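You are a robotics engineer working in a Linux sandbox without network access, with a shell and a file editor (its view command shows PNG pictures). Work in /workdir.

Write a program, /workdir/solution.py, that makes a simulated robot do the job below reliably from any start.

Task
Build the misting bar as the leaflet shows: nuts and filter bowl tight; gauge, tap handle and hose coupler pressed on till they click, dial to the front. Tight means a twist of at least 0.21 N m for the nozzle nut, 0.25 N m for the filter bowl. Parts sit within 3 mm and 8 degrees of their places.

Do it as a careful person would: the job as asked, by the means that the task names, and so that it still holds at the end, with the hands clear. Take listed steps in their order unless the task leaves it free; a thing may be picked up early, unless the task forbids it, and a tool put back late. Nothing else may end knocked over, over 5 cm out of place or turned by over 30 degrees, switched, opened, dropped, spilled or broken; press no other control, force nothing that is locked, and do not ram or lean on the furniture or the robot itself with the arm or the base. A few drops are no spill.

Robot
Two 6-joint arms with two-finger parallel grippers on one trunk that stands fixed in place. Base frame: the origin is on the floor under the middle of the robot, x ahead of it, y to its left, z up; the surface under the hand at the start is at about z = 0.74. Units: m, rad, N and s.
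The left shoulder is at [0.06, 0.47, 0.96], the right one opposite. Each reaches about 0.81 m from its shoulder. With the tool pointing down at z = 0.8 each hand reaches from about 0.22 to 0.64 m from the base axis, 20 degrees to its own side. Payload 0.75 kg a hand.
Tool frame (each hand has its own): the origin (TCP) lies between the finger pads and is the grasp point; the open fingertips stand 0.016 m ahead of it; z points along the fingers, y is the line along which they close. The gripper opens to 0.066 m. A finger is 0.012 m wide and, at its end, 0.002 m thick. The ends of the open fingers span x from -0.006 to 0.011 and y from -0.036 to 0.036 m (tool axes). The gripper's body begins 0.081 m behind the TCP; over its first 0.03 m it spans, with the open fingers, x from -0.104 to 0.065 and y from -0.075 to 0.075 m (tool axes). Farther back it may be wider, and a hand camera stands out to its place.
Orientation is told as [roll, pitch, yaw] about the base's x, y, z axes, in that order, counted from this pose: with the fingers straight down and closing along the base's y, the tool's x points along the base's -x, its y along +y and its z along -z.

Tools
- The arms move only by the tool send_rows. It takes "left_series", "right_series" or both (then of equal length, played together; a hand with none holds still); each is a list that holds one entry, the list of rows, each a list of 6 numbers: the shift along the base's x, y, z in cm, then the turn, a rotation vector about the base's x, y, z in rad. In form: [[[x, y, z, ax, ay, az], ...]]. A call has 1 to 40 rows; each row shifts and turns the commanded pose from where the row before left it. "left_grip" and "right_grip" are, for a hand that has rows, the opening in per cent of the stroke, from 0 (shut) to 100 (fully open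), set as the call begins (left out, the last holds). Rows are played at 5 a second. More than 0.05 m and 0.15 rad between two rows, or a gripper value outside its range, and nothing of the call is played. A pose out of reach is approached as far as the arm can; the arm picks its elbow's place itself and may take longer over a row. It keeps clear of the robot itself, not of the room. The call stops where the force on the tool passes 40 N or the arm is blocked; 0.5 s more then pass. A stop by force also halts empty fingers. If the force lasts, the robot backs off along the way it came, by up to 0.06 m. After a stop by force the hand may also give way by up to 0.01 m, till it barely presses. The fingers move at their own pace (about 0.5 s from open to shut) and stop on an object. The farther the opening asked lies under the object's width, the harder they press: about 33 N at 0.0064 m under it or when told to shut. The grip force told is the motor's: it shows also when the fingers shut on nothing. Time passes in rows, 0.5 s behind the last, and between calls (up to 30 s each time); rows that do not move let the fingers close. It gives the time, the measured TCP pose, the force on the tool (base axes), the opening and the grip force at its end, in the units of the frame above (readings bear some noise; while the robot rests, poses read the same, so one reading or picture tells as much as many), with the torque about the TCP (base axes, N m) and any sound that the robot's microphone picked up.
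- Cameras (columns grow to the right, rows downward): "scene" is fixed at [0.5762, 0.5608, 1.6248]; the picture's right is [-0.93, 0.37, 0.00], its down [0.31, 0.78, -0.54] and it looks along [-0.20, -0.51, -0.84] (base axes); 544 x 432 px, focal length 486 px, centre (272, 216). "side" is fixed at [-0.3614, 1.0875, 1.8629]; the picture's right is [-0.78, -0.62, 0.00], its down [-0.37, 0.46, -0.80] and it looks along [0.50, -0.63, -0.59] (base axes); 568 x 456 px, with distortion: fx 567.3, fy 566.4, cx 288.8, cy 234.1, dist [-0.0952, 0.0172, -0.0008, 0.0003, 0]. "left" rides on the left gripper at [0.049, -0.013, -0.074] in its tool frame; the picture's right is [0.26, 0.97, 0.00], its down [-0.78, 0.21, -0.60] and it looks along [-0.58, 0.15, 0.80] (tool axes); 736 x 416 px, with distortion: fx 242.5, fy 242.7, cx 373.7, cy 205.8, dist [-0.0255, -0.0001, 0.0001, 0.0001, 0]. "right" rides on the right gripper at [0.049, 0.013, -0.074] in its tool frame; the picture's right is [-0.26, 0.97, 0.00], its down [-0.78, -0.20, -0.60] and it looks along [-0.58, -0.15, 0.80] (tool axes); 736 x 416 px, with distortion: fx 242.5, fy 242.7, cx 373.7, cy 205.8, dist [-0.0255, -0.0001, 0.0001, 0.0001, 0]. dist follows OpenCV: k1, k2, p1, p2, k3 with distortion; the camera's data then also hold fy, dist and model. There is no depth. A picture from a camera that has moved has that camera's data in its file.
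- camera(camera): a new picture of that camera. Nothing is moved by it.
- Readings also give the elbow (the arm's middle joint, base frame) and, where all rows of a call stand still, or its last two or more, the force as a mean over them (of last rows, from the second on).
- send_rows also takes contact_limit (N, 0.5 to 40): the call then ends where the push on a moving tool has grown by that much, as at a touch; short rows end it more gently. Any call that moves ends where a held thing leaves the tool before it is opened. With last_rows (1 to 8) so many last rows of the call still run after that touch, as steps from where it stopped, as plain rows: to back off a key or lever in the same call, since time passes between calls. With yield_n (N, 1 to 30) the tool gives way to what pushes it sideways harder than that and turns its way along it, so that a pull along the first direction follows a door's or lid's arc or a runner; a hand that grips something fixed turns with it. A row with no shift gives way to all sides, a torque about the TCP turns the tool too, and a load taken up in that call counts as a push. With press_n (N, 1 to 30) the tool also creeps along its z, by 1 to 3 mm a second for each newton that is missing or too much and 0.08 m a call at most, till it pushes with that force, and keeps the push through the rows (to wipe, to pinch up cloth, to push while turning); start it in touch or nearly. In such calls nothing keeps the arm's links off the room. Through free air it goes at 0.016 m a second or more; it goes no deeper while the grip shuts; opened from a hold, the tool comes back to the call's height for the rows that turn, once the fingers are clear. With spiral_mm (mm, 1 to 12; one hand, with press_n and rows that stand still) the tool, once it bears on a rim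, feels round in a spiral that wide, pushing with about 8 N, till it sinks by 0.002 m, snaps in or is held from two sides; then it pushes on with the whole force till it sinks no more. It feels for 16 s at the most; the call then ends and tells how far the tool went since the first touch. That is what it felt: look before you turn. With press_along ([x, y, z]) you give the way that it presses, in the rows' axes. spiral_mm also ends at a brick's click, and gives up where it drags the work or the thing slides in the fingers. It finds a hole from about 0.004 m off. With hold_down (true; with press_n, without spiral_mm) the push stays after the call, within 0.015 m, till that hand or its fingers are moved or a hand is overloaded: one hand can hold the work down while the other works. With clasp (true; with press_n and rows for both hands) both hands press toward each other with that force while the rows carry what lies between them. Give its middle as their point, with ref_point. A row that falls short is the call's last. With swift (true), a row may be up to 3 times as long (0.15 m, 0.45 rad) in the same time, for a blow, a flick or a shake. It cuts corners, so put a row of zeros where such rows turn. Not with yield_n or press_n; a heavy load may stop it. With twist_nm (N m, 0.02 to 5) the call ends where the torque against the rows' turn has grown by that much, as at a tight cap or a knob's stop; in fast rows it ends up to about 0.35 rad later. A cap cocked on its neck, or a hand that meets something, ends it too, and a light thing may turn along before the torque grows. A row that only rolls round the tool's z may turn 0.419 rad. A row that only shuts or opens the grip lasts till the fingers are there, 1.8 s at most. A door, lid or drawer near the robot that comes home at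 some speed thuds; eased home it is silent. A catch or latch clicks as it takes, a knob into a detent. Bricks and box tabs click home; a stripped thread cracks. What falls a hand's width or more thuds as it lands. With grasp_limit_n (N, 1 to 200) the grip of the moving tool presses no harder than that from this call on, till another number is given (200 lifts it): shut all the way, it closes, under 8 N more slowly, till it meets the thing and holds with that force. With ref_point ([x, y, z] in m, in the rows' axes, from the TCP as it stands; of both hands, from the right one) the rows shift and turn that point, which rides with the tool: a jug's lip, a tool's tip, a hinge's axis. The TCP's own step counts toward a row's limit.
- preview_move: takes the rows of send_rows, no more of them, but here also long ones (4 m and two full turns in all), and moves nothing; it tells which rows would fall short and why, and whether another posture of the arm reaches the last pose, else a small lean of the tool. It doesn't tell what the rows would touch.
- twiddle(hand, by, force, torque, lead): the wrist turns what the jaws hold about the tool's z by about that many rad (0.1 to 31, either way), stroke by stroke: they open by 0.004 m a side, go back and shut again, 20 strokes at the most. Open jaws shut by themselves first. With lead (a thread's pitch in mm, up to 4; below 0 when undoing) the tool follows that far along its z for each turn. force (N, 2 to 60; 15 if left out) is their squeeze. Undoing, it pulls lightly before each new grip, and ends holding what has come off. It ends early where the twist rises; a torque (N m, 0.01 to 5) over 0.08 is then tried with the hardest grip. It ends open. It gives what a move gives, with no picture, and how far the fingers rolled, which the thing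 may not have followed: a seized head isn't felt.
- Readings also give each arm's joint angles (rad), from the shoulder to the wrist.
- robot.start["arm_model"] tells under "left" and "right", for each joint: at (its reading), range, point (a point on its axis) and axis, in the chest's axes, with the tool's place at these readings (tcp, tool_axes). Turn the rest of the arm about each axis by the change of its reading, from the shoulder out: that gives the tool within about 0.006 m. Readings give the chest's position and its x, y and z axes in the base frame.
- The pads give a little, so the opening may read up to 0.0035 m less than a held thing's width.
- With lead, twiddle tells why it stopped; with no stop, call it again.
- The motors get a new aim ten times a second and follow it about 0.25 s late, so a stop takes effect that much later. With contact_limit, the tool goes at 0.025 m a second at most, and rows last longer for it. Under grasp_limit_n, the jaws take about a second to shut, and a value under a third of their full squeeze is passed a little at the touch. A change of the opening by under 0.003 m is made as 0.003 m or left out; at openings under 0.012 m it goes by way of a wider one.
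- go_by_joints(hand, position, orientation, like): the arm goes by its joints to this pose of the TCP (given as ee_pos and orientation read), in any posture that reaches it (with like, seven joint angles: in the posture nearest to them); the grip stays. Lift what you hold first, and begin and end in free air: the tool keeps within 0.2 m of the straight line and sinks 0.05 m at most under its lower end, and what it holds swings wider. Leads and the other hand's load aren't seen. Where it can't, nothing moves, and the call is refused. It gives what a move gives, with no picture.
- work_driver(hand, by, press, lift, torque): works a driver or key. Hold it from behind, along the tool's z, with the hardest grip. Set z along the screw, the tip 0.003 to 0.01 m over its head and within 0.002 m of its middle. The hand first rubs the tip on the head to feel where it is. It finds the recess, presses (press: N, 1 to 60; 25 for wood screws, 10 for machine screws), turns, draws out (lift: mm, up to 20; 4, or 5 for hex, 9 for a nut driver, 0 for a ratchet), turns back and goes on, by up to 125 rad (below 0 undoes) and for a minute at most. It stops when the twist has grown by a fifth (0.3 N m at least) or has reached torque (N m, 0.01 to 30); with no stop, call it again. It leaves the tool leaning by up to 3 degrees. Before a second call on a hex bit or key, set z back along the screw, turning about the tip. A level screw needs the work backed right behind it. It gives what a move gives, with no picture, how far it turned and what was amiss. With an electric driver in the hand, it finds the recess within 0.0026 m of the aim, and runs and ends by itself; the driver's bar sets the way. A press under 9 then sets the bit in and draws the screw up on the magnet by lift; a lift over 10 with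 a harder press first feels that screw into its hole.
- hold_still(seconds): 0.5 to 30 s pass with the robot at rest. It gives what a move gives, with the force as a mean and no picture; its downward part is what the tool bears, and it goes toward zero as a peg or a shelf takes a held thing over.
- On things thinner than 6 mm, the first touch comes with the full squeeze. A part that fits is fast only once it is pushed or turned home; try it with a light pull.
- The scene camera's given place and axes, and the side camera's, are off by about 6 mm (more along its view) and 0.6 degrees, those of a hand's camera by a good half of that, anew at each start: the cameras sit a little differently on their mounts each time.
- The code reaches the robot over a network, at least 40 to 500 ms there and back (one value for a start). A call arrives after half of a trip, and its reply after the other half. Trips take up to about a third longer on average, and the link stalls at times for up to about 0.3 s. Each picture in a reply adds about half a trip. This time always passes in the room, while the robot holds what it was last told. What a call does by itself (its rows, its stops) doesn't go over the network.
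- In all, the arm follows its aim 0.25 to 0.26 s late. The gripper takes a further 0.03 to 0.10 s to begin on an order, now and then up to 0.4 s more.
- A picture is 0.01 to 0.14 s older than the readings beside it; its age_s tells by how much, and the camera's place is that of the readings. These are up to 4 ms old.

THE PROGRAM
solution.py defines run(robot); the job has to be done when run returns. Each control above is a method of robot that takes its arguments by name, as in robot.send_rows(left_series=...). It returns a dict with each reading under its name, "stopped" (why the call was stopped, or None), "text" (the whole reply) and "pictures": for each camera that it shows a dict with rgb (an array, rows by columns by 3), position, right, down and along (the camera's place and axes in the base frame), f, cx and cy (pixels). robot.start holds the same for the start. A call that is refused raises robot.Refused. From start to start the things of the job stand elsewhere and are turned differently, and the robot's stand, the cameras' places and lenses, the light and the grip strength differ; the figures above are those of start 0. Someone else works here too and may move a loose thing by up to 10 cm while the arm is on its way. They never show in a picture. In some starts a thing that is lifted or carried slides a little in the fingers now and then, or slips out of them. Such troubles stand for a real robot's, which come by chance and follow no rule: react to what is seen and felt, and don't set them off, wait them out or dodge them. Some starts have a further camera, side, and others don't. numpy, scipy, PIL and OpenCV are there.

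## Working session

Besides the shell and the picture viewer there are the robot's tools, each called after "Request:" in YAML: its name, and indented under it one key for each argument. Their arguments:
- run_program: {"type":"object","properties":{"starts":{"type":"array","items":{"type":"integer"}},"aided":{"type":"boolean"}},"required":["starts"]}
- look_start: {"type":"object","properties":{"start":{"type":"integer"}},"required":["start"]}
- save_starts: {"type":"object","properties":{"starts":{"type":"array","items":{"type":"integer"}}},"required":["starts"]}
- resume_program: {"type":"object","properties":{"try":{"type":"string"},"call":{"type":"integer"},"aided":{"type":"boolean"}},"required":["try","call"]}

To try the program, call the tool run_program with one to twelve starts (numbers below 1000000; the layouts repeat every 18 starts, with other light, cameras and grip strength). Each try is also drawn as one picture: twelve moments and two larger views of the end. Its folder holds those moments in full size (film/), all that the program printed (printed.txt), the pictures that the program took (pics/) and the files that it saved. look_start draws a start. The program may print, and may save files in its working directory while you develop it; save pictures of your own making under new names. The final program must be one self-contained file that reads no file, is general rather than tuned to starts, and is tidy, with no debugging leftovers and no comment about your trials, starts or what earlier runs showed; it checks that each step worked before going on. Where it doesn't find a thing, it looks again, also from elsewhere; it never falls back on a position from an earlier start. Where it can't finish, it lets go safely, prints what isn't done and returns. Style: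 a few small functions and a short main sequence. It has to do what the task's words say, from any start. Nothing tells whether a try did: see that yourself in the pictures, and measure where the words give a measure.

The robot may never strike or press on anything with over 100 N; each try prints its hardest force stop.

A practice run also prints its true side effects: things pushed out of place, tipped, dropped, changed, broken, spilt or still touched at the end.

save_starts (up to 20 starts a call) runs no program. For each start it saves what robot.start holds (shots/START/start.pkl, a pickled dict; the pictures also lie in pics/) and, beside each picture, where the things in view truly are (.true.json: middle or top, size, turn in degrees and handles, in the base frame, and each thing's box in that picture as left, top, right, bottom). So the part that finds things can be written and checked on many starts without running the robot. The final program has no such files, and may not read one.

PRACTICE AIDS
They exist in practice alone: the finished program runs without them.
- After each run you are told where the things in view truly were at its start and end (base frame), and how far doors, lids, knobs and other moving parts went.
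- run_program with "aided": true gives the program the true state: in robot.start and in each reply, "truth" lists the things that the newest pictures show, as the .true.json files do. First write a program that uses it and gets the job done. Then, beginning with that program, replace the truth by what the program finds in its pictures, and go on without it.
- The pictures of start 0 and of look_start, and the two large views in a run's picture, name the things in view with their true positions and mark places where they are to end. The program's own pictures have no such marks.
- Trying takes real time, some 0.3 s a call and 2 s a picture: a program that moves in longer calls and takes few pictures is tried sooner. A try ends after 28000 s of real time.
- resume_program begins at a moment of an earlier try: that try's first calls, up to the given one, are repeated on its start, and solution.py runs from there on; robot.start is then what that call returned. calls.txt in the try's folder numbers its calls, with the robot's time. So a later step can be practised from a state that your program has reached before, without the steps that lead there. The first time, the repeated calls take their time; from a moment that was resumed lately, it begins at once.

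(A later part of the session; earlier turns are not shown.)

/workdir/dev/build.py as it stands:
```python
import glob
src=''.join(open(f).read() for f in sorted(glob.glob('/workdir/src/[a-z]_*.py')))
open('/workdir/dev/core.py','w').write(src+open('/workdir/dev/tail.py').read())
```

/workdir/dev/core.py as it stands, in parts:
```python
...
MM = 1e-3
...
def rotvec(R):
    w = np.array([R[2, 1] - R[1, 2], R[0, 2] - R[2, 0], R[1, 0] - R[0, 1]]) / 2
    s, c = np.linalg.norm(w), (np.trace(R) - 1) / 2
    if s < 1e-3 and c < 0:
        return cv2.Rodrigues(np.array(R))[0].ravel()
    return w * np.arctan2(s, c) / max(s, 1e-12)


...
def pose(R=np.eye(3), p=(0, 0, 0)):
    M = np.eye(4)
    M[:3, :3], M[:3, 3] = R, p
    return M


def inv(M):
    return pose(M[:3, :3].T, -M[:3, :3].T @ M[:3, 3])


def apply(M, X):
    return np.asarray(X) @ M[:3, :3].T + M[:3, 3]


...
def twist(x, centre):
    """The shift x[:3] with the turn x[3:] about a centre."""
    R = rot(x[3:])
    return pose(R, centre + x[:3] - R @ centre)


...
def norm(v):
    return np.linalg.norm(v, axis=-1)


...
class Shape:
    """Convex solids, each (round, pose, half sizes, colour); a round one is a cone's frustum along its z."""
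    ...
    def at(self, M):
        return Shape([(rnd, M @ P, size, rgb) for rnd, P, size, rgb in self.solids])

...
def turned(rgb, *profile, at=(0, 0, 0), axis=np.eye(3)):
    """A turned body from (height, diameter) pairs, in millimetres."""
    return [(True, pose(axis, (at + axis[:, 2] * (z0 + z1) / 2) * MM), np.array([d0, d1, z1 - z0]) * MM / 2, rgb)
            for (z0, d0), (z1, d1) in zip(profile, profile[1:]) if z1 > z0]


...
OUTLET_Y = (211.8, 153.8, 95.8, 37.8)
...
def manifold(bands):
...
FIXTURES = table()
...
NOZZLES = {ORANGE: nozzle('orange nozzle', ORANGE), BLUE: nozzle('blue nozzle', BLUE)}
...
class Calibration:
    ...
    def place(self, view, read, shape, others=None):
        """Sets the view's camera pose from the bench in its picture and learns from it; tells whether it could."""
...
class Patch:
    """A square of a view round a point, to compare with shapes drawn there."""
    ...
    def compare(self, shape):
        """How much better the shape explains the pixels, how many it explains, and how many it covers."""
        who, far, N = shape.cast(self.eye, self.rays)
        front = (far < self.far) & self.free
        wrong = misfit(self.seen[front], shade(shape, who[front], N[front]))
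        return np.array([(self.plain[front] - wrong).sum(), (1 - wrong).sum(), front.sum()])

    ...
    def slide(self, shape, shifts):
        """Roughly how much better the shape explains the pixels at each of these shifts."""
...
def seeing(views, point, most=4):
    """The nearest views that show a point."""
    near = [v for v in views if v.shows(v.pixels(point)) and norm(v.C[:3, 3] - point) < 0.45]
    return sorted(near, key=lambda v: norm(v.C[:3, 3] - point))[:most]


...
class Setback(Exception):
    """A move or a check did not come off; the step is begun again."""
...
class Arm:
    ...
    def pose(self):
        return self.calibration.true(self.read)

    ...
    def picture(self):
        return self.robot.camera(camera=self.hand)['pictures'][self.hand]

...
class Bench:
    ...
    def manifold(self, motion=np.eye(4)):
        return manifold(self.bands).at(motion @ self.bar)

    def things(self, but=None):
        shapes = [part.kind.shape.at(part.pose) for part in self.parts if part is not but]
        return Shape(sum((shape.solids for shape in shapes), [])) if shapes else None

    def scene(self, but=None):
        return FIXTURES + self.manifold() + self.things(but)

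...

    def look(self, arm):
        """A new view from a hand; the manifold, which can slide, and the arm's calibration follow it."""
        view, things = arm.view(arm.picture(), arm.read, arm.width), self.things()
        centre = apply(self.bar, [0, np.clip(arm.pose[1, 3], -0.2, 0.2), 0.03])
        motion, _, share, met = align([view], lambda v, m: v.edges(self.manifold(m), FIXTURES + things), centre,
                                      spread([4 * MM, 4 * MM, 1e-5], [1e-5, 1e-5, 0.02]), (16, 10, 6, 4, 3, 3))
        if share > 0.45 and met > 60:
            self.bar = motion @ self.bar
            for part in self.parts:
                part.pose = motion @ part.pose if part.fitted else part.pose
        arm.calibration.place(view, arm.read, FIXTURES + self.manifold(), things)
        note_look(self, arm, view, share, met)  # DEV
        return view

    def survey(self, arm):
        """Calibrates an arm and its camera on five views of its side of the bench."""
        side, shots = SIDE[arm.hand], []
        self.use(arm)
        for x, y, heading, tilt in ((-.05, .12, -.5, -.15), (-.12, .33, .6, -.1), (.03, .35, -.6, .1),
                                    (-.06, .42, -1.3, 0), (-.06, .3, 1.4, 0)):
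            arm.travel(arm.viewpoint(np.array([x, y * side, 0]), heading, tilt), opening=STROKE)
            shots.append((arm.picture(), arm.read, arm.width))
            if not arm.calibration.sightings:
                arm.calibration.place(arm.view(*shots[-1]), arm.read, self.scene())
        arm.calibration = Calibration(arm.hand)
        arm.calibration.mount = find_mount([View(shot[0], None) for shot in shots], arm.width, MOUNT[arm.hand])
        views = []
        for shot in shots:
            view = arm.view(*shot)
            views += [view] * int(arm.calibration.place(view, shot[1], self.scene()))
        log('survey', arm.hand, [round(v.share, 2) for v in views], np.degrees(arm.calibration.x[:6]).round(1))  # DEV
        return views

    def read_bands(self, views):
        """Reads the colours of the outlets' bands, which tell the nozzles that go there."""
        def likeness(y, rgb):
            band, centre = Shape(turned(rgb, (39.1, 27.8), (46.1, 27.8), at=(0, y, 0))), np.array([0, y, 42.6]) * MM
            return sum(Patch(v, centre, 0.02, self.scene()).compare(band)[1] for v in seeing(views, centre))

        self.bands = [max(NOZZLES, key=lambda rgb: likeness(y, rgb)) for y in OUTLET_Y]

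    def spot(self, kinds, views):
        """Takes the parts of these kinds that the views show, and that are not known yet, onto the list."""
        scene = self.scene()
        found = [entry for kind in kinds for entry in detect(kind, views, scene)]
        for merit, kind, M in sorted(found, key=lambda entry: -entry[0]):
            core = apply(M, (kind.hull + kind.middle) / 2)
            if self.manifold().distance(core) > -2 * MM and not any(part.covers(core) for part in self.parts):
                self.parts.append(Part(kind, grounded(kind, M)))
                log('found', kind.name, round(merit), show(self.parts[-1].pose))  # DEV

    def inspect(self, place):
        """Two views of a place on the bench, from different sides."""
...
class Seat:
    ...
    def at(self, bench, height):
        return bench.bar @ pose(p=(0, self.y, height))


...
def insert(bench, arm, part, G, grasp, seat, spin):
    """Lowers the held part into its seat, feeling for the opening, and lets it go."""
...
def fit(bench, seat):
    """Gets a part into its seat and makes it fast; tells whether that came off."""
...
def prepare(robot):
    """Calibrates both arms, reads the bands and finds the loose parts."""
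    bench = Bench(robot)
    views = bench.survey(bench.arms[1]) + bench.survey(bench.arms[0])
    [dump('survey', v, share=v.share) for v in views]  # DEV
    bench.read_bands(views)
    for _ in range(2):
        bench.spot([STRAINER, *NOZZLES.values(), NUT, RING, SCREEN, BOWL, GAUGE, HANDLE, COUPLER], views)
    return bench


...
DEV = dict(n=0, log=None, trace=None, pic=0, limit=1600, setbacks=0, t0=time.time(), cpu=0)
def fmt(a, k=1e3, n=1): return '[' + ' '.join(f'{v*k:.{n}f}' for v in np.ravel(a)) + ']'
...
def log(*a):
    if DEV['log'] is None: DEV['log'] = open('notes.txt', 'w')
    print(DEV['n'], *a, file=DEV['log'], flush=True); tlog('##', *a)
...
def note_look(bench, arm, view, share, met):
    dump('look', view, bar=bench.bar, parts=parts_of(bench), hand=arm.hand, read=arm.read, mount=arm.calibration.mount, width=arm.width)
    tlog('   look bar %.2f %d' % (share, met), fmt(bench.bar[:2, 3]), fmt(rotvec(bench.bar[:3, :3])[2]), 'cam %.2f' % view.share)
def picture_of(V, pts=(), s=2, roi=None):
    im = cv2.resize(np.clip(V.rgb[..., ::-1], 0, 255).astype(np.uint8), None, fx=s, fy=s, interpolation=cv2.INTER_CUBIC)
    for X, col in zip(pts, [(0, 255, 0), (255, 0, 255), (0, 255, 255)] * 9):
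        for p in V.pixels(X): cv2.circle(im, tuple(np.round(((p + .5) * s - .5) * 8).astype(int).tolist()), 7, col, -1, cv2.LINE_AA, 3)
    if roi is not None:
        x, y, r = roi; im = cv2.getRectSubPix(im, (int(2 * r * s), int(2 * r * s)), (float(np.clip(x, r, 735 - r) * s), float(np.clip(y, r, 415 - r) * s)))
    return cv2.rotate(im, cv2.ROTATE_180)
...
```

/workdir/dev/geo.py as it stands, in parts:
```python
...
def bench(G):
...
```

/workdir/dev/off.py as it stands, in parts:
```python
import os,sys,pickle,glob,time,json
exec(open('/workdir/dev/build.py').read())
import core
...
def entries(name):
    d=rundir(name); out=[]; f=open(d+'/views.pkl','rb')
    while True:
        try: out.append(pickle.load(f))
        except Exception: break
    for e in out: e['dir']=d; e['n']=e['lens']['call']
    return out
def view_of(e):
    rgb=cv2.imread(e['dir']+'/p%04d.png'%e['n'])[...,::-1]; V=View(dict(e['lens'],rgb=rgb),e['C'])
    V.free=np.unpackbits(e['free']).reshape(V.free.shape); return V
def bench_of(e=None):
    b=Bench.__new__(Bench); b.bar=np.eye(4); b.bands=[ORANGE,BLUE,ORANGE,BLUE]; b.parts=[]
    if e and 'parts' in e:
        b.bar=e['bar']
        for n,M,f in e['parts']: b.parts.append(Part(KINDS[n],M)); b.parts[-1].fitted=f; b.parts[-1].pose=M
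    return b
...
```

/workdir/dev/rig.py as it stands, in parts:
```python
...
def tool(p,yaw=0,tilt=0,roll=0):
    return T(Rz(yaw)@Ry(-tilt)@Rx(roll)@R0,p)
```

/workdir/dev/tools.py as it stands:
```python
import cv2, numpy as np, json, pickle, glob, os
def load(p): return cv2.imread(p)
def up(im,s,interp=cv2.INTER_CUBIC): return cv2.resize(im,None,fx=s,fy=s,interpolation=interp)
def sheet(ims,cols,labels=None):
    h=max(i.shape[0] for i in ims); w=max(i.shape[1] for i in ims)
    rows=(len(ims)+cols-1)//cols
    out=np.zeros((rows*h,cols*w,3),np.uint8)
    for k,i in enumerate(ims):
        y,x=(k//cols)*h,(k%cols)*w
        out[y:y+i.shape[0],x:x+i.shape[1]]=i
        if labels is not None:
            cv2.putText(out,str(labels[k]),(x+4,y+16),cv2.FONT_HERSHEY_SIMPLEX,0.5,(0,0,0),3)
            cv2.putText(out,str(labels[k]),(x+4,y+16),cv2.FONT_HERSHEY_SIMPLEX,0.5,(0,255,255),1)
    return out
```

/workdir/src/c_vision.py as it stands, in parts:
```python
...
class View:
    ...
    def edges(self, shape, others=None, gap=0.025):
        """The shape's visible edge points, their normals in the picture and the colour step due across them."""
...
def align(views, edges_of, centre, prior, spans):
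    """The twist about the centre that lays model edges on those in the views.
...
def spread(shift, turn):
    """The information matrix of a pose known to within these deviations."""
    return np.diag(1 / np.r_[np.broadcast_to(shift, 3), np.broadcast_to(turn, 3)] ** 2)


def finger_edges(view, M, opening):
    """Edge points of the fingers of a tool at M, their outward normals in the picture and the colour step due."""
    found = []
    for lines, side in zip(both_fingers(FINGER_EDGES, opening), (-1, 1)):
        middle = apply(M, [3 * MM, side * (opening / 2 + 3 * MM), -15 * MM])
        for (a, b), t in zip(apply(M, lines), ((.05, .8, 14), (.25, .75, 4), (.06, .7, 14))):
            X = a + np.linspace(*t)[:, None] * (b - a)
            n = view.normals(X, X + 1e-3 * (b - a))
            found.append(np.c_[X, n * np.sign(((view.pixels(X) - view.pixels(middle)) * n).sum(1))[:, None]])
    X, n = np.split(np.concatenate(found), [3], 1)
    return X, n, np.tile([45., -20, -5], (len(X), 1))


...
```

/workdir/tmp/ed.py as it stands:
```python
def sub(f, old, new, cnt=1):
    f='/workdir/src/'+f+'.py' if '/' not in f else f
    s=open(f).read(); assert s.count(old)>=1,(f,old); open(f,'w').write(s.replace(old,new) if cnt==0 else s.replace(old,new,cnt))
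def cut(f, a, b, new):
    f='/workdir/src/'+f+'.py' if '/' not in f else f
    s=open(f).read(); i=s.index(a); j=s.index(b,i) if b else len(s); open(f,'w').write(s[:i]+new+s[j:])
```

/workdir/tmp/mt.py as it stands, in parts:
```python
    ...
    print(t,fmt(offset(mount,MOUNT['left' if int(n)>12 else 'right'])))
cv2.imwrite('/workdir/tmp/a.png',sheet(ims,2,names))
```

```bash
cd /workdir; awk '$1>=500 && $1<=625' runs/025_start15/trace.txt | cut -c1-190 | head -150
```

```text
500 l 3  e [0.1 0.5 -1.9] [3 2 4] z 91.4 w 28.4 F [0.3 -0.3 0.8] T [0.08 0.02 -0.01] 
501 l 3  e [0.4 0.2 -0.6] [1 -2 4] z 87.3 w 28.4 F [-0.7 0.4 1.1] T [0.02 0.02 0.03] 
502 l 3  e [0.2 0.2 -1.7] [1 1 3] z 85.6 w 28.4 F [0.3 -0.1 1.0] T [0.02 0.10 0.00] 
503 l 3  e [0.4 0.3 -1.6] [0 -1 2] z 82.7 w 28.4 F [-0.1 -0.0 0.9] T [0.04 0.09 -0.01] 
504 l 3  e [-0.1 0.2 -1.9] [0 -1 2] z 80.1 w 28.4 F [0.4 -0.3 1.2] T [0.07 0.10 -0.05] 
505 l 3  e [-0.1 0.5 -2.0] [2 1 3] z 77.4 w 28.4 F [0.0 0.2 1.1] T [0.05 0.05 -0.02] 
506 l 3  e [-0.1 -0.8 -1.3] [-1 -1 -8] z 73.9 w 28.4 F [-0.3 0.6 1.0] T [0.03 0.06 0.03] 
507 l 3  e [-0.1 -0.6 -0.9] [-2 -0 -2] z 70.7 w 28.4 F [-0.8 0.3 0.5] T [0.00 -0.03 0.00] 
508 l 3  e [-0.2 -0.5 -1.6] [-4 -2 -2] z 68.6 w 28.4 F [-0.2 0.2 0.8] T [0.05 0.05 0.01] 
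509 l 3  e [-0.1 -0.3 -2.5] [-4 -2 -2] z 66.6 w 28.4 F [-0.8 1.0 3.6] T [0.10 0.11 0.02] 
509 ##    sunk, left [0.5]
510 l 2  e [0.3 0.2 -1.8] [0 -1 -3] z 65.9 w 46.4 F [-0.0 0.0 1.5] T [0.10 0.07 0.00] 
511 l 4  e [-0.8 0.2 -3.3] [1 4 0] z 99.2 w 46.4 F [2.0 -1.5 -1.1] T [0.00 -0.09 -0.04] 
512    look bar 0.71 367 [-4.3 0.3] [19.4] cam 0.79
512    fit nozzle nut share 0.79 gain 0.78 good 0.88 [0.4 -0.4 0.6] [-5 -19 -0]
512    fit nozzle nut share 0.79 gain 0.78 good 0.88 [0.4 -0.5 5.2] [-5 -18 0]
512 ##    sighted 0.79 True [0.4 -0.4 0.6 -5.2 -18.9 -0.0] z [56.1]
512 ## screw left lean 12 yaws 0.42 -1.78
513 l 20  e [-0.5 -0.7 -1.5] [-9 9 -6] z 99.0 w 46.4 F [-0.2 -0.5 1.6] T [0.03 0.07 0.00] 
514 l 3  e [-0.8 -0.1 -1.4] [-8 10 -6] z 80.9 w 46.4 F [0.9 -1.0 1.2] T [0.05 0.10 0.04] 
515    look bar 0.63 278 [-4.3 -0.4] [19.4] cam 0.79
516 l 3  e [-0.2 -0.6 0.8] [-6 9 -5] z 66.7 w 46.4 F [-0.3 0.2 1.2] T [0.07 0.02 0.01] 
517 l 2  e [0.1 -0.2 2.0] [-6 8 -3] z 65.5 w 28.7 F [-2.1 2.2 1.6] T [-0.16 -0.14 -0.04] 
518 l 1 p8 e [0.0 -0.0 2.1] [-4 9 -2] z 65.4 w 28.7 F [5.8 -5.3 10.7] T [0.05 0.07 0.05] 
519 l 21 p8 e [6.0 -0.2 2.8] [-17 -23 -1] z 64.7 w 28.9 F [-7.3 5.0 7.6] T [0.20 0.10 -0.01] 
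519 ##    turned 2.20 False 0.00
520 l 2  e [3.6 -2.7 7.4] [-16 -23 -1] z 60.1 w 45.9 F [-4.1 2.9 2.1] T [0.01 0.05 0.01] 
521 l 21  e [0.2 -0.3 -1.4] [0 4 -2] z 68.2 w 45.9 F [-4.7 5.2 0.3] T [-0.07 -0.05 0.00] 
522    look bar 0.10 51 [-4.3 -0.4] [19.4] cam 0.42
523 l 1  e [-0.6 0.3 -0.5] [0 4 -2] z 67.3 w 45.9 F [-4.6 5.2 0.8] T [-0.05 -0.05 0.03] 
524 l 2  e [-1.4 -3.9 -0.2] [-9 -1 1] z 67.0 w 28.1 F [-3.2 3.2 5.8] T [0.09 0.29 0.00] 
525 l 1 p8 e [-1.3 -3.8 -0.1] [-8 -2 -2] z 66.9 w 28.1 F [-1.6 3.0 8.8] T [-0.12 -0.07 -0.07] 
526 l 21 p8 e [12.9 7.8 1.2] [-12 -35 9] z 65.6 w 28.2 F [-14.9 8.8 10.3] T [0.12 -0.10 0.15] 
526 ##    turned 2.21 False 0.00
527 l 2  e [2.1 -2.2 7.7] [-9 -25 -0] z 59.1 w 46.2 F [-5.1 2.8 2.4] T [0.04 0.08 0.01] 
528 l 21  e [-0.9 0.0 -0.6] [-0 6 5] z 66.7 w 46.2 F [-3.5 3.5 1.1] T [-0.06 -0.01 0.01] 
529    look bar 0.12 60 [-4.3 -0.4] [19.4] cam 0.41
530 l 1  e [-0.5 -0.0 -0.5] [0 4 -6] z 66.6 w 46.2 F [-2.3 0.2 1.4] T [0.07 -0.01 0.00] 
531 l 2  e [-4.4 -7.8 -0.3] [-8 -3 -17] z 66.4 w 21.9 F [-4.9 6.4 1.8] T [-0.12 -0.04 -0.10] 
532 l 1 p8 e [-4.7 -7.6 -0.1] [-8 -2 -11] z 66.2 w 21.9 F [4.8 -1.5 12.8] T [0.00 0.30 0.03] 
533 l 21 p8 e [18.8 25.1 1.7] [12 -20 -274] z 64.4 w 0.0 F [5.5 -4.7 0.8] T [0.06 0.06 -0.02] stopped in row 17 (left hand): the held thing left the tool; the commanded pose is now the measu
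533 ##    turned 1.93 True 0.00
534 l 2  e [0.3 -0.7 0.0] [-4 -0 -3] z 64.4 w 45.9 F [2.9 -2.8 -0.7] T [-0.08 -0.06 0.01] 
535 l 19  e [1.3 -2.2 0.9] [4 -10 -4] z 64.5 w 45.9 F [-4.8 4.6 -0.4] T [-0.06 -0.03 -0.03] 
536    look bar 0.06 32 [-4.3 -0.4] [19.4] cam 0.37
537 l 1  e [0.6 -1.2 0.3] [4 -9 -6] z 65.1 w 45.9 F [-4.2 5.5 0.0] T [-0.07 -0.04 -0.01] 
538 l 1  e [0.1 0.1 -0.7] [-3 -1 0] z 66.2 w 45.9 F [-2.0 1.3 0.6] T [0.04 0.08 0.00] 
539 l 2  e [-4.7 -4.9 -0.7] [-8 2 -8] z 66.1 w 0.0 F [-2.0 3.7 0.4] T [-0.01 -0.06 -0.07] 
540 l 1 p8 e [-5.6 -9.0 5.2] [-13 -1 -11] z 60.3 w 0.0 F [-0.7 3.5 3.4] T [-0.03 0.01 -0.03] 
541 l 3 p8 e [-5.0 -11.1 7.6] [-9 -9 -22] z 57.9 w 0.0 F [8.5 -4.7 -1.0] T [0.11 0.06 -0.03] 
542 l 3 p8 e [-4.8 -10.6 7.2] [-7 -10 -24] z 58.3 w 0.0 F [9.1 -5.6 -1.0] T [0.11 0.03 0.07] 
543 l 3 p8 e [-5.3 -9.8 6.6] [-6 -5 -19] z 58.9 w 0.0 F [10.0 -6.0 -1.2] T [0.11 0.07 0.05] 
544 l 3 p8 e [-5.5 -10.0 6.0] [-7 -4 -24] z 59.4 w 0.0 F [9.6 -5.7 -1.1] T [-0.01 0.03 0.00] 
545 l 3 p8 e [-5.7 -9.5 5.5] [-7 -1 -25] z 60.0 w 0.0 F [10.4 -6.3 -0.8] T [0.09 0.03 0.08] 
546 l 3 p8 e [-6.0 -9.0 5.1] [-4 -1 -28] z 60.4 w 0.0 F [11.0 -6.3 -1.1] T [0.10 0.04 0.10] 
547 l 3 p8 e [-6.3 -8.4 4.8] [-4 2 -30] z 60.7 w 0.0 F [11.7 -7.7 -1.1] T [0.11 0.08 0.15] 
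548 l 3 p8 e [-6.7 -7.6 4.1] [-2 0 -33] z 61.4 w 0.0 F [12.6 -8.2 -1.4] T [0.07 0.06 0.12] 
549 l 3 p8 e [-6.6 -7.9 2.9] [-3 5 -26] z 62.6 w 0.0 F [10.6 -6.1 -0.4] T [0.05 0.00 0.07] 
550 l 3 p8 e [-6.6 -7.5 2.3] [-1 2 -25] z 63.2 w 0.0 F [11.0 -6.8 0.1] T [0.08 0.04 0.08] 
551 l 3 p8 e [-6.5 -8.2 1.8] [-4 0 -24] z 63.7 w 0.0 F [10.0 -5.6 0.8] T [0.06 0.07 0.09] 
552 l 3 p8 e [-6.5 -8.2 1.4] [-3 8 -26] z 64.1 w 0.0 F [9.4 -5.0 0.7] T [0.07 -0.01 0.02] 
553 l 3 p8 e [-6.1 -9.1 1.2] [-9 4 -21] z 64.3 w 0.0 F [7.5 -3.7 1.1] T [0.08 0.05 0.06] 
554 l 3 p8 e [-5.7 -8.7 1.1] [-8 1 -20] z 64.4 w 0.0 F [5.6 -1.9 0.1] T [-0.03 -0.06 -0.02] 
554 ##    turned 1.08 False 0.15
555 l 2  e [-19.4 -28.5 0.4] [-17 7 -50] z 65.1 w 45.4 F [6.9 0.5 1.7] T [-0.03 0.18 -0.06] 
556 l 12  e [-0.9 0.3 0.8] [2 -1 -4] z 64.4 w 46.2 F [2.1 -1.6 1.3] T [0.02 0.09 0.02] 
557    look bar 0.07 34 [-4.3 -0.4] [19.4] cam 0.37
558 l 1  e [-0.1 -0.7 1.3] [-1 -2 -5] z 63.8 w 46.2 F [3.9 -4.2 -1.1] T [-0.03 -0.08 -0.04] 
559 l 2  e [-4.2 -6.2 -1.0] [-3 0 -14] z 66.2 w 0.0 F [4.3 -2.3 -1.4] T [0.09 0.04 -0.01] 
560 l 1 p8 e [-4.6 -6.5 1.0] [-3 2 -14] z 64.2 w 0.0 F [5.3 -2.0 10.3] T [0.00 0.19 0.02] 
561 l 21 p8 e [-1.8 -4.0 5.1] [-17 1 -12] z 60.1 w 0.0 F [0.0 0.1 1.0] T [0.05 0.03 0.09] 
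561 ##    turned 2.19 False 0.15
562 l 2  e [-12.1 -20.5 7.1] [-24 0 -31] z 58.1 w 45.6 F [5.0 0.7 3.5] T [-0.03 0.29 -0.12] 
563 l 21  e [0.1 -0.4 -0.5] [2 -3 -0] z 65.0 w 45.7 F [-4.5 3.7 0.0] T [-0.09 -0.03 -0.01] 
564    look bar 0.07 33 [-4.3 -0.4] [19.4] cam 0.36
565 l 1  e [0.3 -0.1 -0.6] [-1 -2 -1] z 65.1 w 45.7 F [-4.8 4.0 0.1] T [-0.08 -0.03 0.02] 
566 l 2  e [-3.9 -4.1 -1.0] [-3 2 -12] z 65.4 w 0.0 F [-1.7 2.9 0.7] T [-0.03 -0.08 -0.02] 
567 l 1 p8 e [-4.8 -7.8 5.1] [-8 1 -15] z 59.4 w 0.0 F [4.1 -1.1 4.7] T [0.07 0.10 0.03] 
568 l 21 p8 e [-0.8 -4.0 6.4] [-20 -1 -14] z 58.0 w 0.0 F [-1.7 1.5 1.0] T [0.04 -0.06 0.05] 
568 ##    turned 2.18 False 0.15
569 l 2  e [-11.1 -20.0 6.9] [-27 0 -28] z 57.6 w 45.6 F [-0.3 3.7 2.2] T [-0.11 0.03 -0.10] 
570 l 21  e [0.3 0.3 -0.2] [2 4 1] z 63.9 w 45.7 F [-2.5 2.6 0.6] T [-0.03 0.04 0.02] 
571    look bar 0.07 32 [-4.3 -0.4] [19.4] cam 0.36
572 l 1  e [0.4 0.7 -0.1] [3 2 3] z 63.8 w 45.7 F [-4.7 4.2 0.7] T [-0.04 -0.11 -0.02] 
573 l 2  e [-4.9 -3.5 0.3] [-2 -0 -7] z 63.5 w 0.0 F [-0.2 1.1 1.3] T [0.06 0.10 0.02] 
574 l 1 p8 e [-4.5 -8.9 5.4] [-11 -4 -10] z 58.3 w 0.0 F [4.7 -0.9 3.7] T [-0.05 0.08 -0.04] 
575 l 21 p8 e [-1.0 -3.6 6.5] [-19 -0 -11] z 57.3 w 0.0 F [-2.1 1.6 0.7] T [-0.01 -0.08 0.04] 
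575 ##    turned 2.19 False 0.15
576 l 2  e [-12.2 -20.0 7.3] [-28 -1 -32] z 56.5 w 45.7 F [1.6 2.5 2.5] T [-0.07 0.17 -0.07] 
577 l 21  e [-0.1 0.3 0.1] [-1 2 1] z 62.9 w 46.1 F [-5.1 4.2 0.7] T [-0.09 -0.02 -0.01] 
578    look bar 0.08 39 [-4.3 -0.4] [19.4] cam 0.37
579 l 1  e [-0.0 0.4 0.2] [1 -1 1] z 62.9 w 46.1 F [-3.9 2.1 -0.6] T [0.01 -0.05 0.01] 
580 l 2  e [-3.6 -4.3 -0.4] [-1 -4 -12] z 63.4 w 0.0 F [-4.1 4.5 0.3] T [-0.01 -0.05 0.02] 
581 l 1 p8 e [-4.0 -7.7 4.2] [-7 -7 -14] z 58.8 w 0.0 F [3.9 -0.2 4.0] T [-0.03 0.07 -0.03] 
582 l 21 p8 e [-6.1 -7.5 0.7] [-2 7 -1574] z 62.3 w 0.0 F [-4.0 3.7 0.0] T [-0.08 -0.05 -0.03] stopped in row 7 (left hand): the torque grew by the amount asked; the commanded pose is now th
582 ##    turned 0.63 True 0.15
583 l 2  e [-0.1 0.1 0.0] [-1 1 -0] z 62.3 w 46.2 F [-2.4 1.9 0.1] T [-0.03 0.05 0.00] 
584 l 8  e [1.3 -0.1 7.1] [-1 -10 6] z 55.8 w 46.2 F [-4.0 4.5 0.1] T [-0.09 -0.04 0.01] 
585    look bar 0.06 28 [-4.3 -0.4] [19.4] cam 0.33
586 l 1  e [0.6 0.4 4.8] [-1 -10 4] z 58.1 w 46.2 F [-4.8 4.2 0.2] T [-0.06 -0.05 -0.01] 
587 l 1  e [0.9 -1.2 1.4] [-2 -5 -5] z 61.4 w 46.2 F [3.9 -4.5 -2.6] T [-0.04 -0.01 0.02] 
588 l 1  e [-0.9 0.3 -6.6] [4 4 -1] z 69.4 w 46.2 F [-0.6 -0.4 -1.2] T [-0.07 -0.07 -0.01] 
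589 l 1  e [0.2 -0.9 3.7] [-1 3 -3] z 59.2 w 46.2 F [-1.3 1.7 0.8] T [-0.03 0.04 -0.01] 
590 l 2  e [-4.6 -9.0 6.4] [-11 -2 -9] z 56.4 w 0.0 F [-2.4 4.5 0.8] T [-0.02 0.05 -0.01] 
591 l 1 p8 e [-4.2 -9.3 6.6] [-14 -6 -8] z 56.2 w 0.0 F [2.2 3.1 3.2] T [-0.02 0.04 -0.01] 
592 l 3 p8 e [-4.2 -9.7 7.6] [-13 -6 -20] z 55.3 w 0.0 F [9.0 -5.0 -0.5] T [0.11 0.05 0.05] 
593 l 3 p8 e [-4.3 -8.6 7.5] [-9 -5 -16] z 55.4 w 0.0 F [8.3 -5.1 -0.9] T [0.09 0.08 0.04] 
594 l 3 p8 e [-3.9 -8.2 7.4] [-14 -9 -14] z 55.5 w 0.0 F [8.5 -5.4 -0.5] T [0.06 0.05 0.02] 
595 l 3 p8 e [-3.8 -7.6 6.7] [-7 -6 -20] z 56.2 w 0.0 F [7.4 -4.2 -2.1] T [-0.03 -0.05 0.00] 
596 l 3 p8 e [-4.3 -7.0 6.3] [-9 -3 -19] z 56.6 w 0.0 F [10.2 -6.7 -1.1] T [0.10 0.08 0.10] 
597 l 3 p8 e [-4.3 -6.7 5.6] [-4 -3 -17] z 57.2 w 0.0 F [9.9 -6.4 -1.3] T [0.08 -0.01 0.07] 
598 l 3 p8 e [-4.7 -6.0 5.4] [-8 -1 -25] z 57.4 w 0.0 F [10.3 -6.8 -1.1] T [0.10 0.05 0.09] 
599 l 3 p8 e [-4.9 -4.7 4.8] [-1 2 -19] z 58.1 w 0.0 F [11.6 -7.6 -0.7] T [0.11 0.10 0.13] 
600 l 3 p8 e [-5.3 -4.2 3.8] [-4 9 -21] z 59.0 w 0.0 F [12.8 -9.6 -1.6] T [0.12 0.07 0.08] 
601 l 3 p8 e [-5.7 -4.1 3.3] [-4 6 -21] z 59.5 w 0.0 F [12.7 -8.8 -1.2] T [0.05 0.02 0.14] 
602 l 3 p8 e [-6.3 -6.9 2.5] [-4 8 -24] z 60.3 w 0.0 F [11.2 -7.2 0.0] T [0.10 0.04 0.08] 
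603 l 3 p8 e [-6.4 -7.3 2.2] [-7 7 -22] z 60.7 w 0.0 F [9.4 -5.4 0.6] T [0.12 0.06 0.10] 
604 l 3 p8 e [-5.8 -7.6 2.2] [-8 5 -12] z 60.7 w 0.0 F [8.6 -5.0 1.6] T [0.10 0.10 0.00] 
605 l 3 p8 e [-5.0 -7.7 2.0] [-8 1 -12] z 60.9 w 0.0 F [4.0 -0.5 -0.1] T [-0.02 -0.08 0.01] 
605 ##    turned 1.09 False 0.14
606 l 2  e [-19.2 -26.7 1.4] [-20 11 -47] z 61.5 w 44.7 F [7.1 0.4 1.1] T [0.05 0.12 0.00] 
607 l 12  e [-0.3 0.7 0.4] [-2 -0 4] z 62.4 w 45.6 F [-4.9 4.3 0.6] T [-0.06 -0.06 -0.01] 
608    look bar 0.08 36 [-4.3 -0.4] [19.4] cam 0.36
609 l 1  e [1.2 -0.8 2.5] [-6 -3 3] z 60.3 w 45.6 F [0.7 -0.9 -2.0] T [-0.05 -0.08 -0.03] 
610 l 1  e [-0.7 1.8 -3.5] [4 4 4] z 66.3 w 45.6 F [-0.2 -1.9 -1.8] T [-0.02 -0.08 -0.07] 
611 l 1  e [0.7 0.5 1.5] [3 -0 -2] z 61.3 w 45.6 F [5.8 -5.3 -1.4] T [0.03 0.03 -0.01] 
612 l 1  e [-2.0 1.8 -9.5] [9 10 -1] z 72.3 w 45.6 F [-1.3 1.5 -1.3] T [-0.08 0.00 -0.03] 
612 ## SETBACK the left hand does not get to its place
613 l 3  e [-2.2 1.7 -10.2] [10 10 -1] z 72.9 w 45.6 F [-1.2 1.6 -1.2] T [-0.07 -0.04 -0.01] 
614 l 2  e [-2.5 1.5 -10.4] [8 11 -1] z 73.2 w 57.6 F [2.0 -1.8 -0.7] T [0.00 0.04 0.01] 
615 l 5  e [1.4 0.9 6.5] [-1 -8 6] z 111.8 w 57.6 F [0.8 -1.0 -2.6] T [-0.04 -0.08 0.02] 
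616 l 16  e [2.3 -0.4 8.3] [-10 -7 -1] z 166.8 w 65.6 F [-1.4 0.7 -1.5] T [-0.01 -0.07 -0.05] 
617    look bar 0.10 37 [-4.3 -0.4] [19.4] cam 0.58
618 l 16  e [1.2 0.2 8.4] [-3 -8 5] z 166.7 w 65.6 F [-4.9 4.5 -1.5] T [-0.09 -0.02 -0.03] 
619    look bar 0.10 39 [-4.3 -0.4] [19.4] cam 0.62
619    fit nozzle nut share 0.02 gain -0.23 good 0.11 [0.0 0.1 0.6] [2 -1 -0]
619    fit nozzle nut share 0.02 gain -0.14 good 0.15 [0.0 0.0 0.3] [1 -2 0]
619 ##    sighted 0.00 0.0 [0.0 0.1 0.6 1.6 -0.9 -0.0] z [56.1]
619 ## nozzle nut direct left cost 0.8 lean 24 w [31.0] [-106.0 235.0 0.0] tilt 0 dir -84 yaw -75 -> [-7.3 153.4 55.5] tilt 0 dir 69 yaw -44
620 l 30  e [1.6 -0.4 7.8] [-4 2 2] z 45.4 w 45.6 F [-0.1 1.1 1.3] T [0.04 0.03 -0.02] 
621    look bar 0.17 80 [-4.3 -0.4] [19.4] cam 0.46
621    fit nozzle nut share 0.88 gain 0.50 good 0.75 [-0.5 -0.9 0.7] [-4 0 -0]
622 l 3  e [1.2 -0.0 6.5] [-5 -1 4] z 23.8 w 45.6 F [-1.7 1.9 1.5] T [0.02 0.06 -0.04] 
623 l 1  e [1.2 0.5 3.6] [-6 -4 7] z 26.7 w 45.6 F [0.3 -0.5 -2.7] T [0.01 -0.04 0.06] 
624 l 1  e [-0.9 0.3 0.2] [-3 2 3] z 30.1 w 45.6 F [1.3 -0.9 -2.3] T [0.05 0.02 -0.04] 
625    look bar 0.14 66 [-4.3 -0.4] [19.4] cam 0.39
625    fit nozzle nut share 0.81 gain 0.51 good 0.74 [-0.2 0.6 0.6] [4 1 -0]
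```

```bash
cd /workdir/tmp; python - <<'E'
from ed import *
cut('h_bench','    def look(self, arm):','    def survey(self, arm):','''    def slide(self, motion):
        """Moves the manifold, which is loose on the mat, with all that is on it."""
        self.bar = motion @ self.bar
        for part in self.parts:
            part.pose = motion @ part.pose if part.fitted else part.pose

    def track(self, view, centre):
        """Slides the manifold to where a view shows it close by; tells whether the view agrees with it then."""
        others = FIXTURES + self.things()
        motion, _, share, met = align([view], lambda v, m: v.edges(self.manifold(m), others), centre, SLIDING,
                                      (16, 10, 6, 4, 3, 3))
        self.seen = share, met  # DEV
        if share > 0.45 and met > 60:
            self.slide(motion)
        return share > 0.35 or met < 130 * share

    def regain(self, view, centre):
        """Seeks the manifold farther off in a view; tells whether it shows there."""
        leap = rough_slide(view, view.edges(self.manifold(), FIXTURES + self.things()), centre)
        self.slide(leap)
        found = self.track(view, apply(leap, centre))
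        log('   regain', found, fmt(apply(leap, centre) - centre), self.seen)  # DEV
        if not found:
            self.slide(inv(leap))
        return found

    def look(self, arm):
        """A new view from a hand; the manifold's pose and the arm's calibration follow it."""
        view = arm.view(arm.picture(), arm.read, arm.width)
        centre = apply(self.bar, [0, np.clip(arm.pose[1, 3], -0.2, 0.2), 0.03])
        found = self.track(view, centre) or self.regain(view, centre)
        arm.calibration.place(view, arm.read, FIXTURES + self.manifold(), self.things())
        note_look(self, arm, view, *self.seen)  # DEV
        if not found and norm(arm.pose[:3, 3] - centre) < 0.1:
            raise Setback('the manifold is not where it was seen')
        return view

''')
sub('c_vision','''def finger_edges(''','''SLIDING = spread([4 * MM, 4 * MM, 1e-5], [1e-5, 1e-5, 0.02])


def rough_slide(view, edges, centre):
    """Of many slides over the mat, the one that lays these edges best on those in the view."""
    (X, n, step), gap, fits = edges, 20 * norm(view.C[:3, 3] - centre) / view.lens['f'], []
    for i, k, turn in product(range(-3, 4), range(-3, 4), (-0.15, 0, 0.15)):
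        start = twist(np.array([i * gap, k * gap, 0, 0, 0, turn]), centre)
        motion, _, _, met = align([view], lambda _, m: (apply(m @ start, X), n, step), apply(start, centre), SLIDING,
                                  (14, 8, 4, 3))
        fits.append((met, motion @ start))
    return max(fits, key=lambda fit: fit[0])[1]


def finger_edges(''')
cut('h_bench','    def read_bands(self, views):','    def spot(self','''    def read_band(self, y, views):
        """The colour of an outlet's band, which tells the nozzle that goes there."""
        def likeness(rgb):
            band = Shape(turned(rgb, (39.1, 27.8), (46.1, 27.8), at=(0, y, 0))).at(self.bar)
            return sum(Patch(v, centre, 0.02, self.scene()).compare(band)[1] for v in seeing(views, centre))

        centre = apply(self.bar, np.array([0, y, 42.6]) * MM)
        for _ in range(3):
            if max(map(likeness, NOZZLES)) > 30:
                return max(NOZZLES, key=likeness)
            views = self.inspect(centre)
        raise Setback("an outlet's band is not to be seen")

''')
sub('i_job','    bench.read_bands(views)\n','    bench.bands = [bench.read_band(y, views) for y in OUTLET_Y]\n')
E
cd ..; cat > tmp/tr.py <<'E'
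import sys; sys.path.insert(0,'/workdir/dev')
from off import *
core.log=print
ims=[];names=[]
for t in sys.argv[1].split(','):
    name,n=t.split(':'); e=[e for e in entries(name) if e['n']==int(n)][0]
    V=view_of(e); b=bench_of(e); tool=V.C@inv(e['mount']); t0=time.time()
    centre=apply(b.bar,[0,np.clip(tool[1,3],-.2,.2),.03])
    r=b.track(V,centre); s=b.seen
    r=r or b.regain(V,centre); print(t,r,s,b.seen,fmt(b.bar[:2,3]),fmt(rotvec(b.bar[:3,:3])[2]),'%.1f s'%(time.time()-t0))
    ims.append(picture_of(V,[V.edges(b.manifold(),FIXTURES+b.things())[0]],1)); names.append(t)
cv2.imwrite('/workdir/tmp/a.png',sheet(ims,2,names))
E
grep 'look bar 0\.[0-3]' runs/025_start{0,2,4,8,13}/trace.txt | awk '$5/($4+0.001)>100' | cut -c1-120 | head -30;  python tmp/tr.py 025_15:522,025_15:529,025_15:536,025_15:617,025_15:619,025_13:702
```

```text
runs/025_start13/trace.txt:672    look bar 0.15 44 [-32.5 -1.3] [142.6] cam 0.52
runs/025_start13/trace.txt:679    look bar 0.13 37 [-32.5 -1.3] [142.6] cam 0.49
runs/025_start13/trace.txt:686    look bar 0.13 35 [-32.5 -1.3] [142.6] cam 0.49
runs/025_start13/trace.txt:702    look bar 0.10 34 [-32.5 -1.3] [142.6] cam 0.57
runs/025_start13/trace.txt:1111    look bar 0.39 67 [-37.6 -1.6] [170.7] cam 0.70
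   regain True [-6.7 0.5 -0.0] (np.float64(0.6019900497512438), np.int64(242))
025_15:522 True (np.float64(0.10365853658536585), np.int64(51)) (np.float64(0.6019900497512438), np.int64(242)) [-8.3 0.2] [37.2] 1.1 s
   regain True [-11.7 0.5 -0.0] (np.float64(0.662613981762918), np.int64(218))
025_15:529 True (np.float64(0.12244897959183673), np.int64(60)) (np.float64(0.662613981762918), np.int64(218)) [-11.5 0.2] [49.4] 1.1 s
   regain True [-23.8 2.5 -0.0] (np.float64(0.5949820788530465), np.int64(166))
025_15:536 True (np.float64(0.06477732793522267), np.int64(32)) (np.float64(0.5949820788530465), np.int64(166)) [-19.0 2.5] [77.6] 1.1 s
   regain True [-21.0 -55.3 -0.0] (np.float64(0.6036585365853658), np.int64(99))
025_15:617 True (np.float64(0.10569105691056911), np.int64(39)) (np.float64(0.6036585365853658), np.int64(99)) [-15.0 -55.6] [83.5] 0.8 s
   regain True [-25.3 2.6 -0.0] (np.float64(0.7507788161993769), np.int64(241))
025_15:619 True (np.float64(0.10204081632653061), np.int64(40)) (np.float64(0.7507788161993769), np.int64(241)) [-19.9 2.7] [83.9] 1.0 s
   regain True [-7.4 -0.6 -0.0] (np.float64(0.6470588235294118), np.int64(220))
025_13:702 True (np.float64(0.11343283582089553), np.int64(38)) (np.float64(0.6470588235294118), np.int64(220)) [-37.4 -1.5] [169.7] 0.9 s
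```

View /workdir/tmp/a.png

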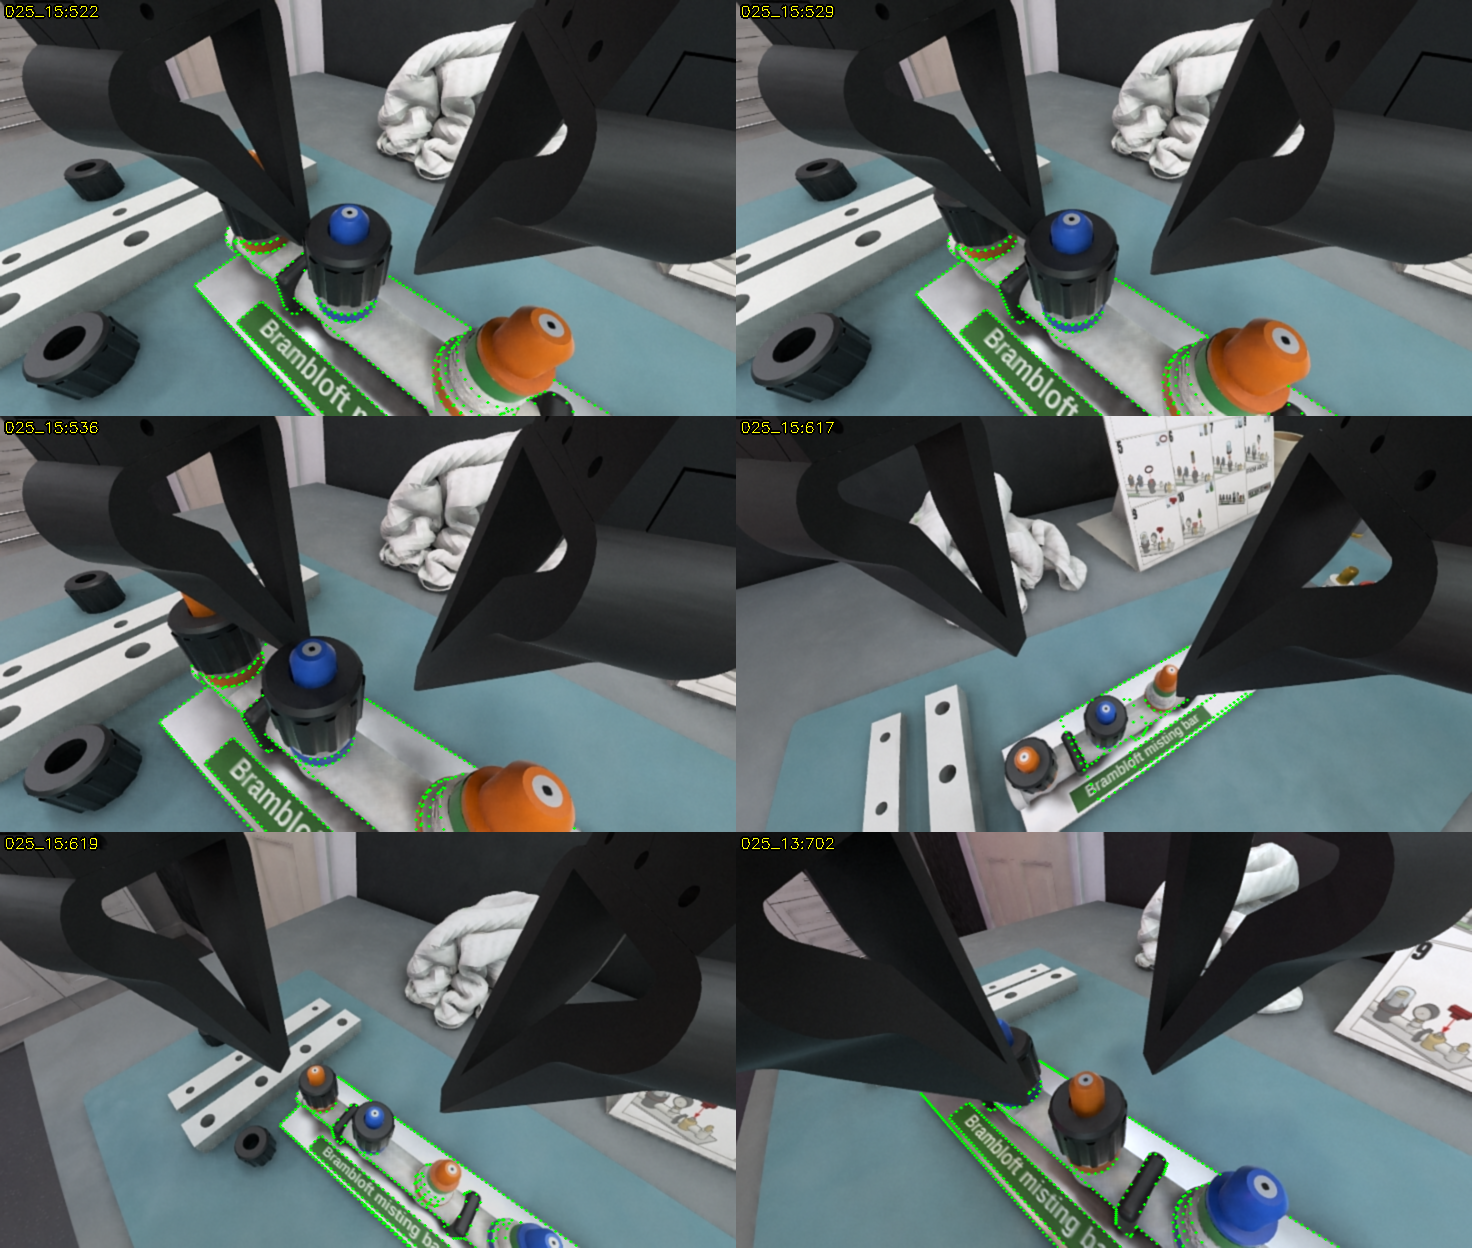

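```bash
cd /workdir/tmp; python - <<'E'
from ed import *
cut('h_bench','    def track(self, view, centre):','        arm.calibration.place(view, arm.read, FIXTURES + self.manifold(), self.things())','''    def match(self, view, centre, start):
        """A slide of the manifold, fitted to a view from a start, and the share and number of its edges then met."""
        self.slide(start)
        others = FIXTURES + self.things()
        motion, _, share, met = align([view], lambda v, m: v.edges(self.manifold(m), others), apply(start, centre),
                                      SLIDING, (16, 10, 6, 4, 3, 3))
        self.slide(inv(start))
        return motion @ start, share, met

    def track(self, view, centre):
        """Slides the manifold to where a view shows it; tells whether the view agrees with it then."""
        motion, share, met = self.match(view, centre, np.eye(4))
        if share < 0.35 and met >= 130 * share:
            starts = rough_slides(view, view.edges(self.manifold(), FIXTURES + self.things()), centre)
            motion, share, met = max([(motion, share, met)] + [self.match(view, centre, start) for start in starts],
                                     key=lambda fit: fit[1] * fit[2])
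            log('   regain', fmt(apply(motion, centre) - centre), '%.2f' % share, met)  # DEV
        if share > 0.45 and met > 60:
            self.slide(motion)
        self.seen = share, met  # DEV
        return share > 0.3 or met < 130 * share or not met

    def look(self, arm):
        """A new view from a hand; the manifold's pose and the arm's calibration follow it."""
        view = arm.view(arm.picture(), arm.read, arm.width)
        centre = apply(self.bar, [0, np.clip(arm.pose[1, 3], -0.2, 0.2), 0.03])
        found = self.track(view, centre)
''')
cut('c_vision','def rough_slide(','def finger_edges(','''def rough_slides(view, edges, centre):
    """Of many slides over the mat, the few that lay these edges best on those in the view."""
    (X, n, step), gap, fits = edges, 18 * norm(view.C[:3, 3] - centre) / view.lens['f'], []
    for i, k, turn in product(range(-4, 5), range(-4, 5), (-0.12, 0, 0.12)):
        start = twist(np.array([i * gap, k * gap, 0, 0, 0, turn]), centre)
        motion, _, _, met = align([view], lambda _, m: (apply(m @ start, X), n, step), apply(start, centre),
                                  SLIDING / 9, (14, 9, 5, 3))
        fits.append((met, motion @ start))
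    return [motion for _, motion in sorted(fits, key=lambda fit: -fit[0])[:8]]


''')
E
cd ..; sed -i 's/r=r or b.regain(V,centre); //' tmp/tr.py; python tmp/tr.py 025_15:522,025_15:529,025_15:536,025_15:617,025_15:619,025_13:702,025_15:621,025_15:625
```

```text
   regain [-6.7 0.5 -0.0] 0.60 242
025_15:522 True (np.float64(0.6019900497512438), np.int64(242)) (np.float64(0.6019900497512438), np.int64(242)) [-8.3 0.2] [37.2] 2.2 s
   regain [-11.8 0.5 -0.0] 0.66 218
025_15:529 True (np.float64(0.6646341463414634), np.int64(218)) (np.float64(0.6646341463414634), np.int64(218)) [-11.4 0.2] [49.4] 2.2 s
   regain [-23.8 2.5 -0.0] 0.60 168
025_15:536 True (np.float64(0.6), np.int64(168)) (np.float64(0.6), np.int64(168)) [-19.0 2.6] [77.7] 2.2 s
   regain [-26.3 2.3 -0.0] 0.75 198
025_15:617 True (np.float64(0.7471698113207547), np.int64(198)) (np.float64(0.7471698113207547), np.int64(198)) [-19.8 2.5] [85.3] 1.7 s
   regain [-25.4 2.6 -0.0] 0.75 241
025_15:619 True (np.float64(0.7507788161993769), np.int64(241)) (np.float64(0.7507788161993769), np.int64(241)) [-19.9 2.7] [83.9] 1.8 s
   regain [-7.4 -0.6 -0.0] 0.65 220
025_13:702 True (np.float64(0.6470588235294118), np.int64(220)) (np.float64(0.6470588235294118), np.int64(220)) [-37.4 -1.5] [169.7] 1.7 s
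   regain [-29.2 2.7 0.0] 0.70 341
025_15:621 True (np.float64(0.6973415132924335), np.int64(341)) (np.float64(0.6973415132924335), np.int64(341)) [-20.3 3.0] [85.6] 1.9 s
   regain [-29.5 3.3 -0.0] 0.68 338
025_15:625 True (np.float64(0.6800804828973843), np.int64(338)) (np.float64(0.6800804828973843), np.int64(338)) [-21.1 3.6] [83.4] 1.9 s
```

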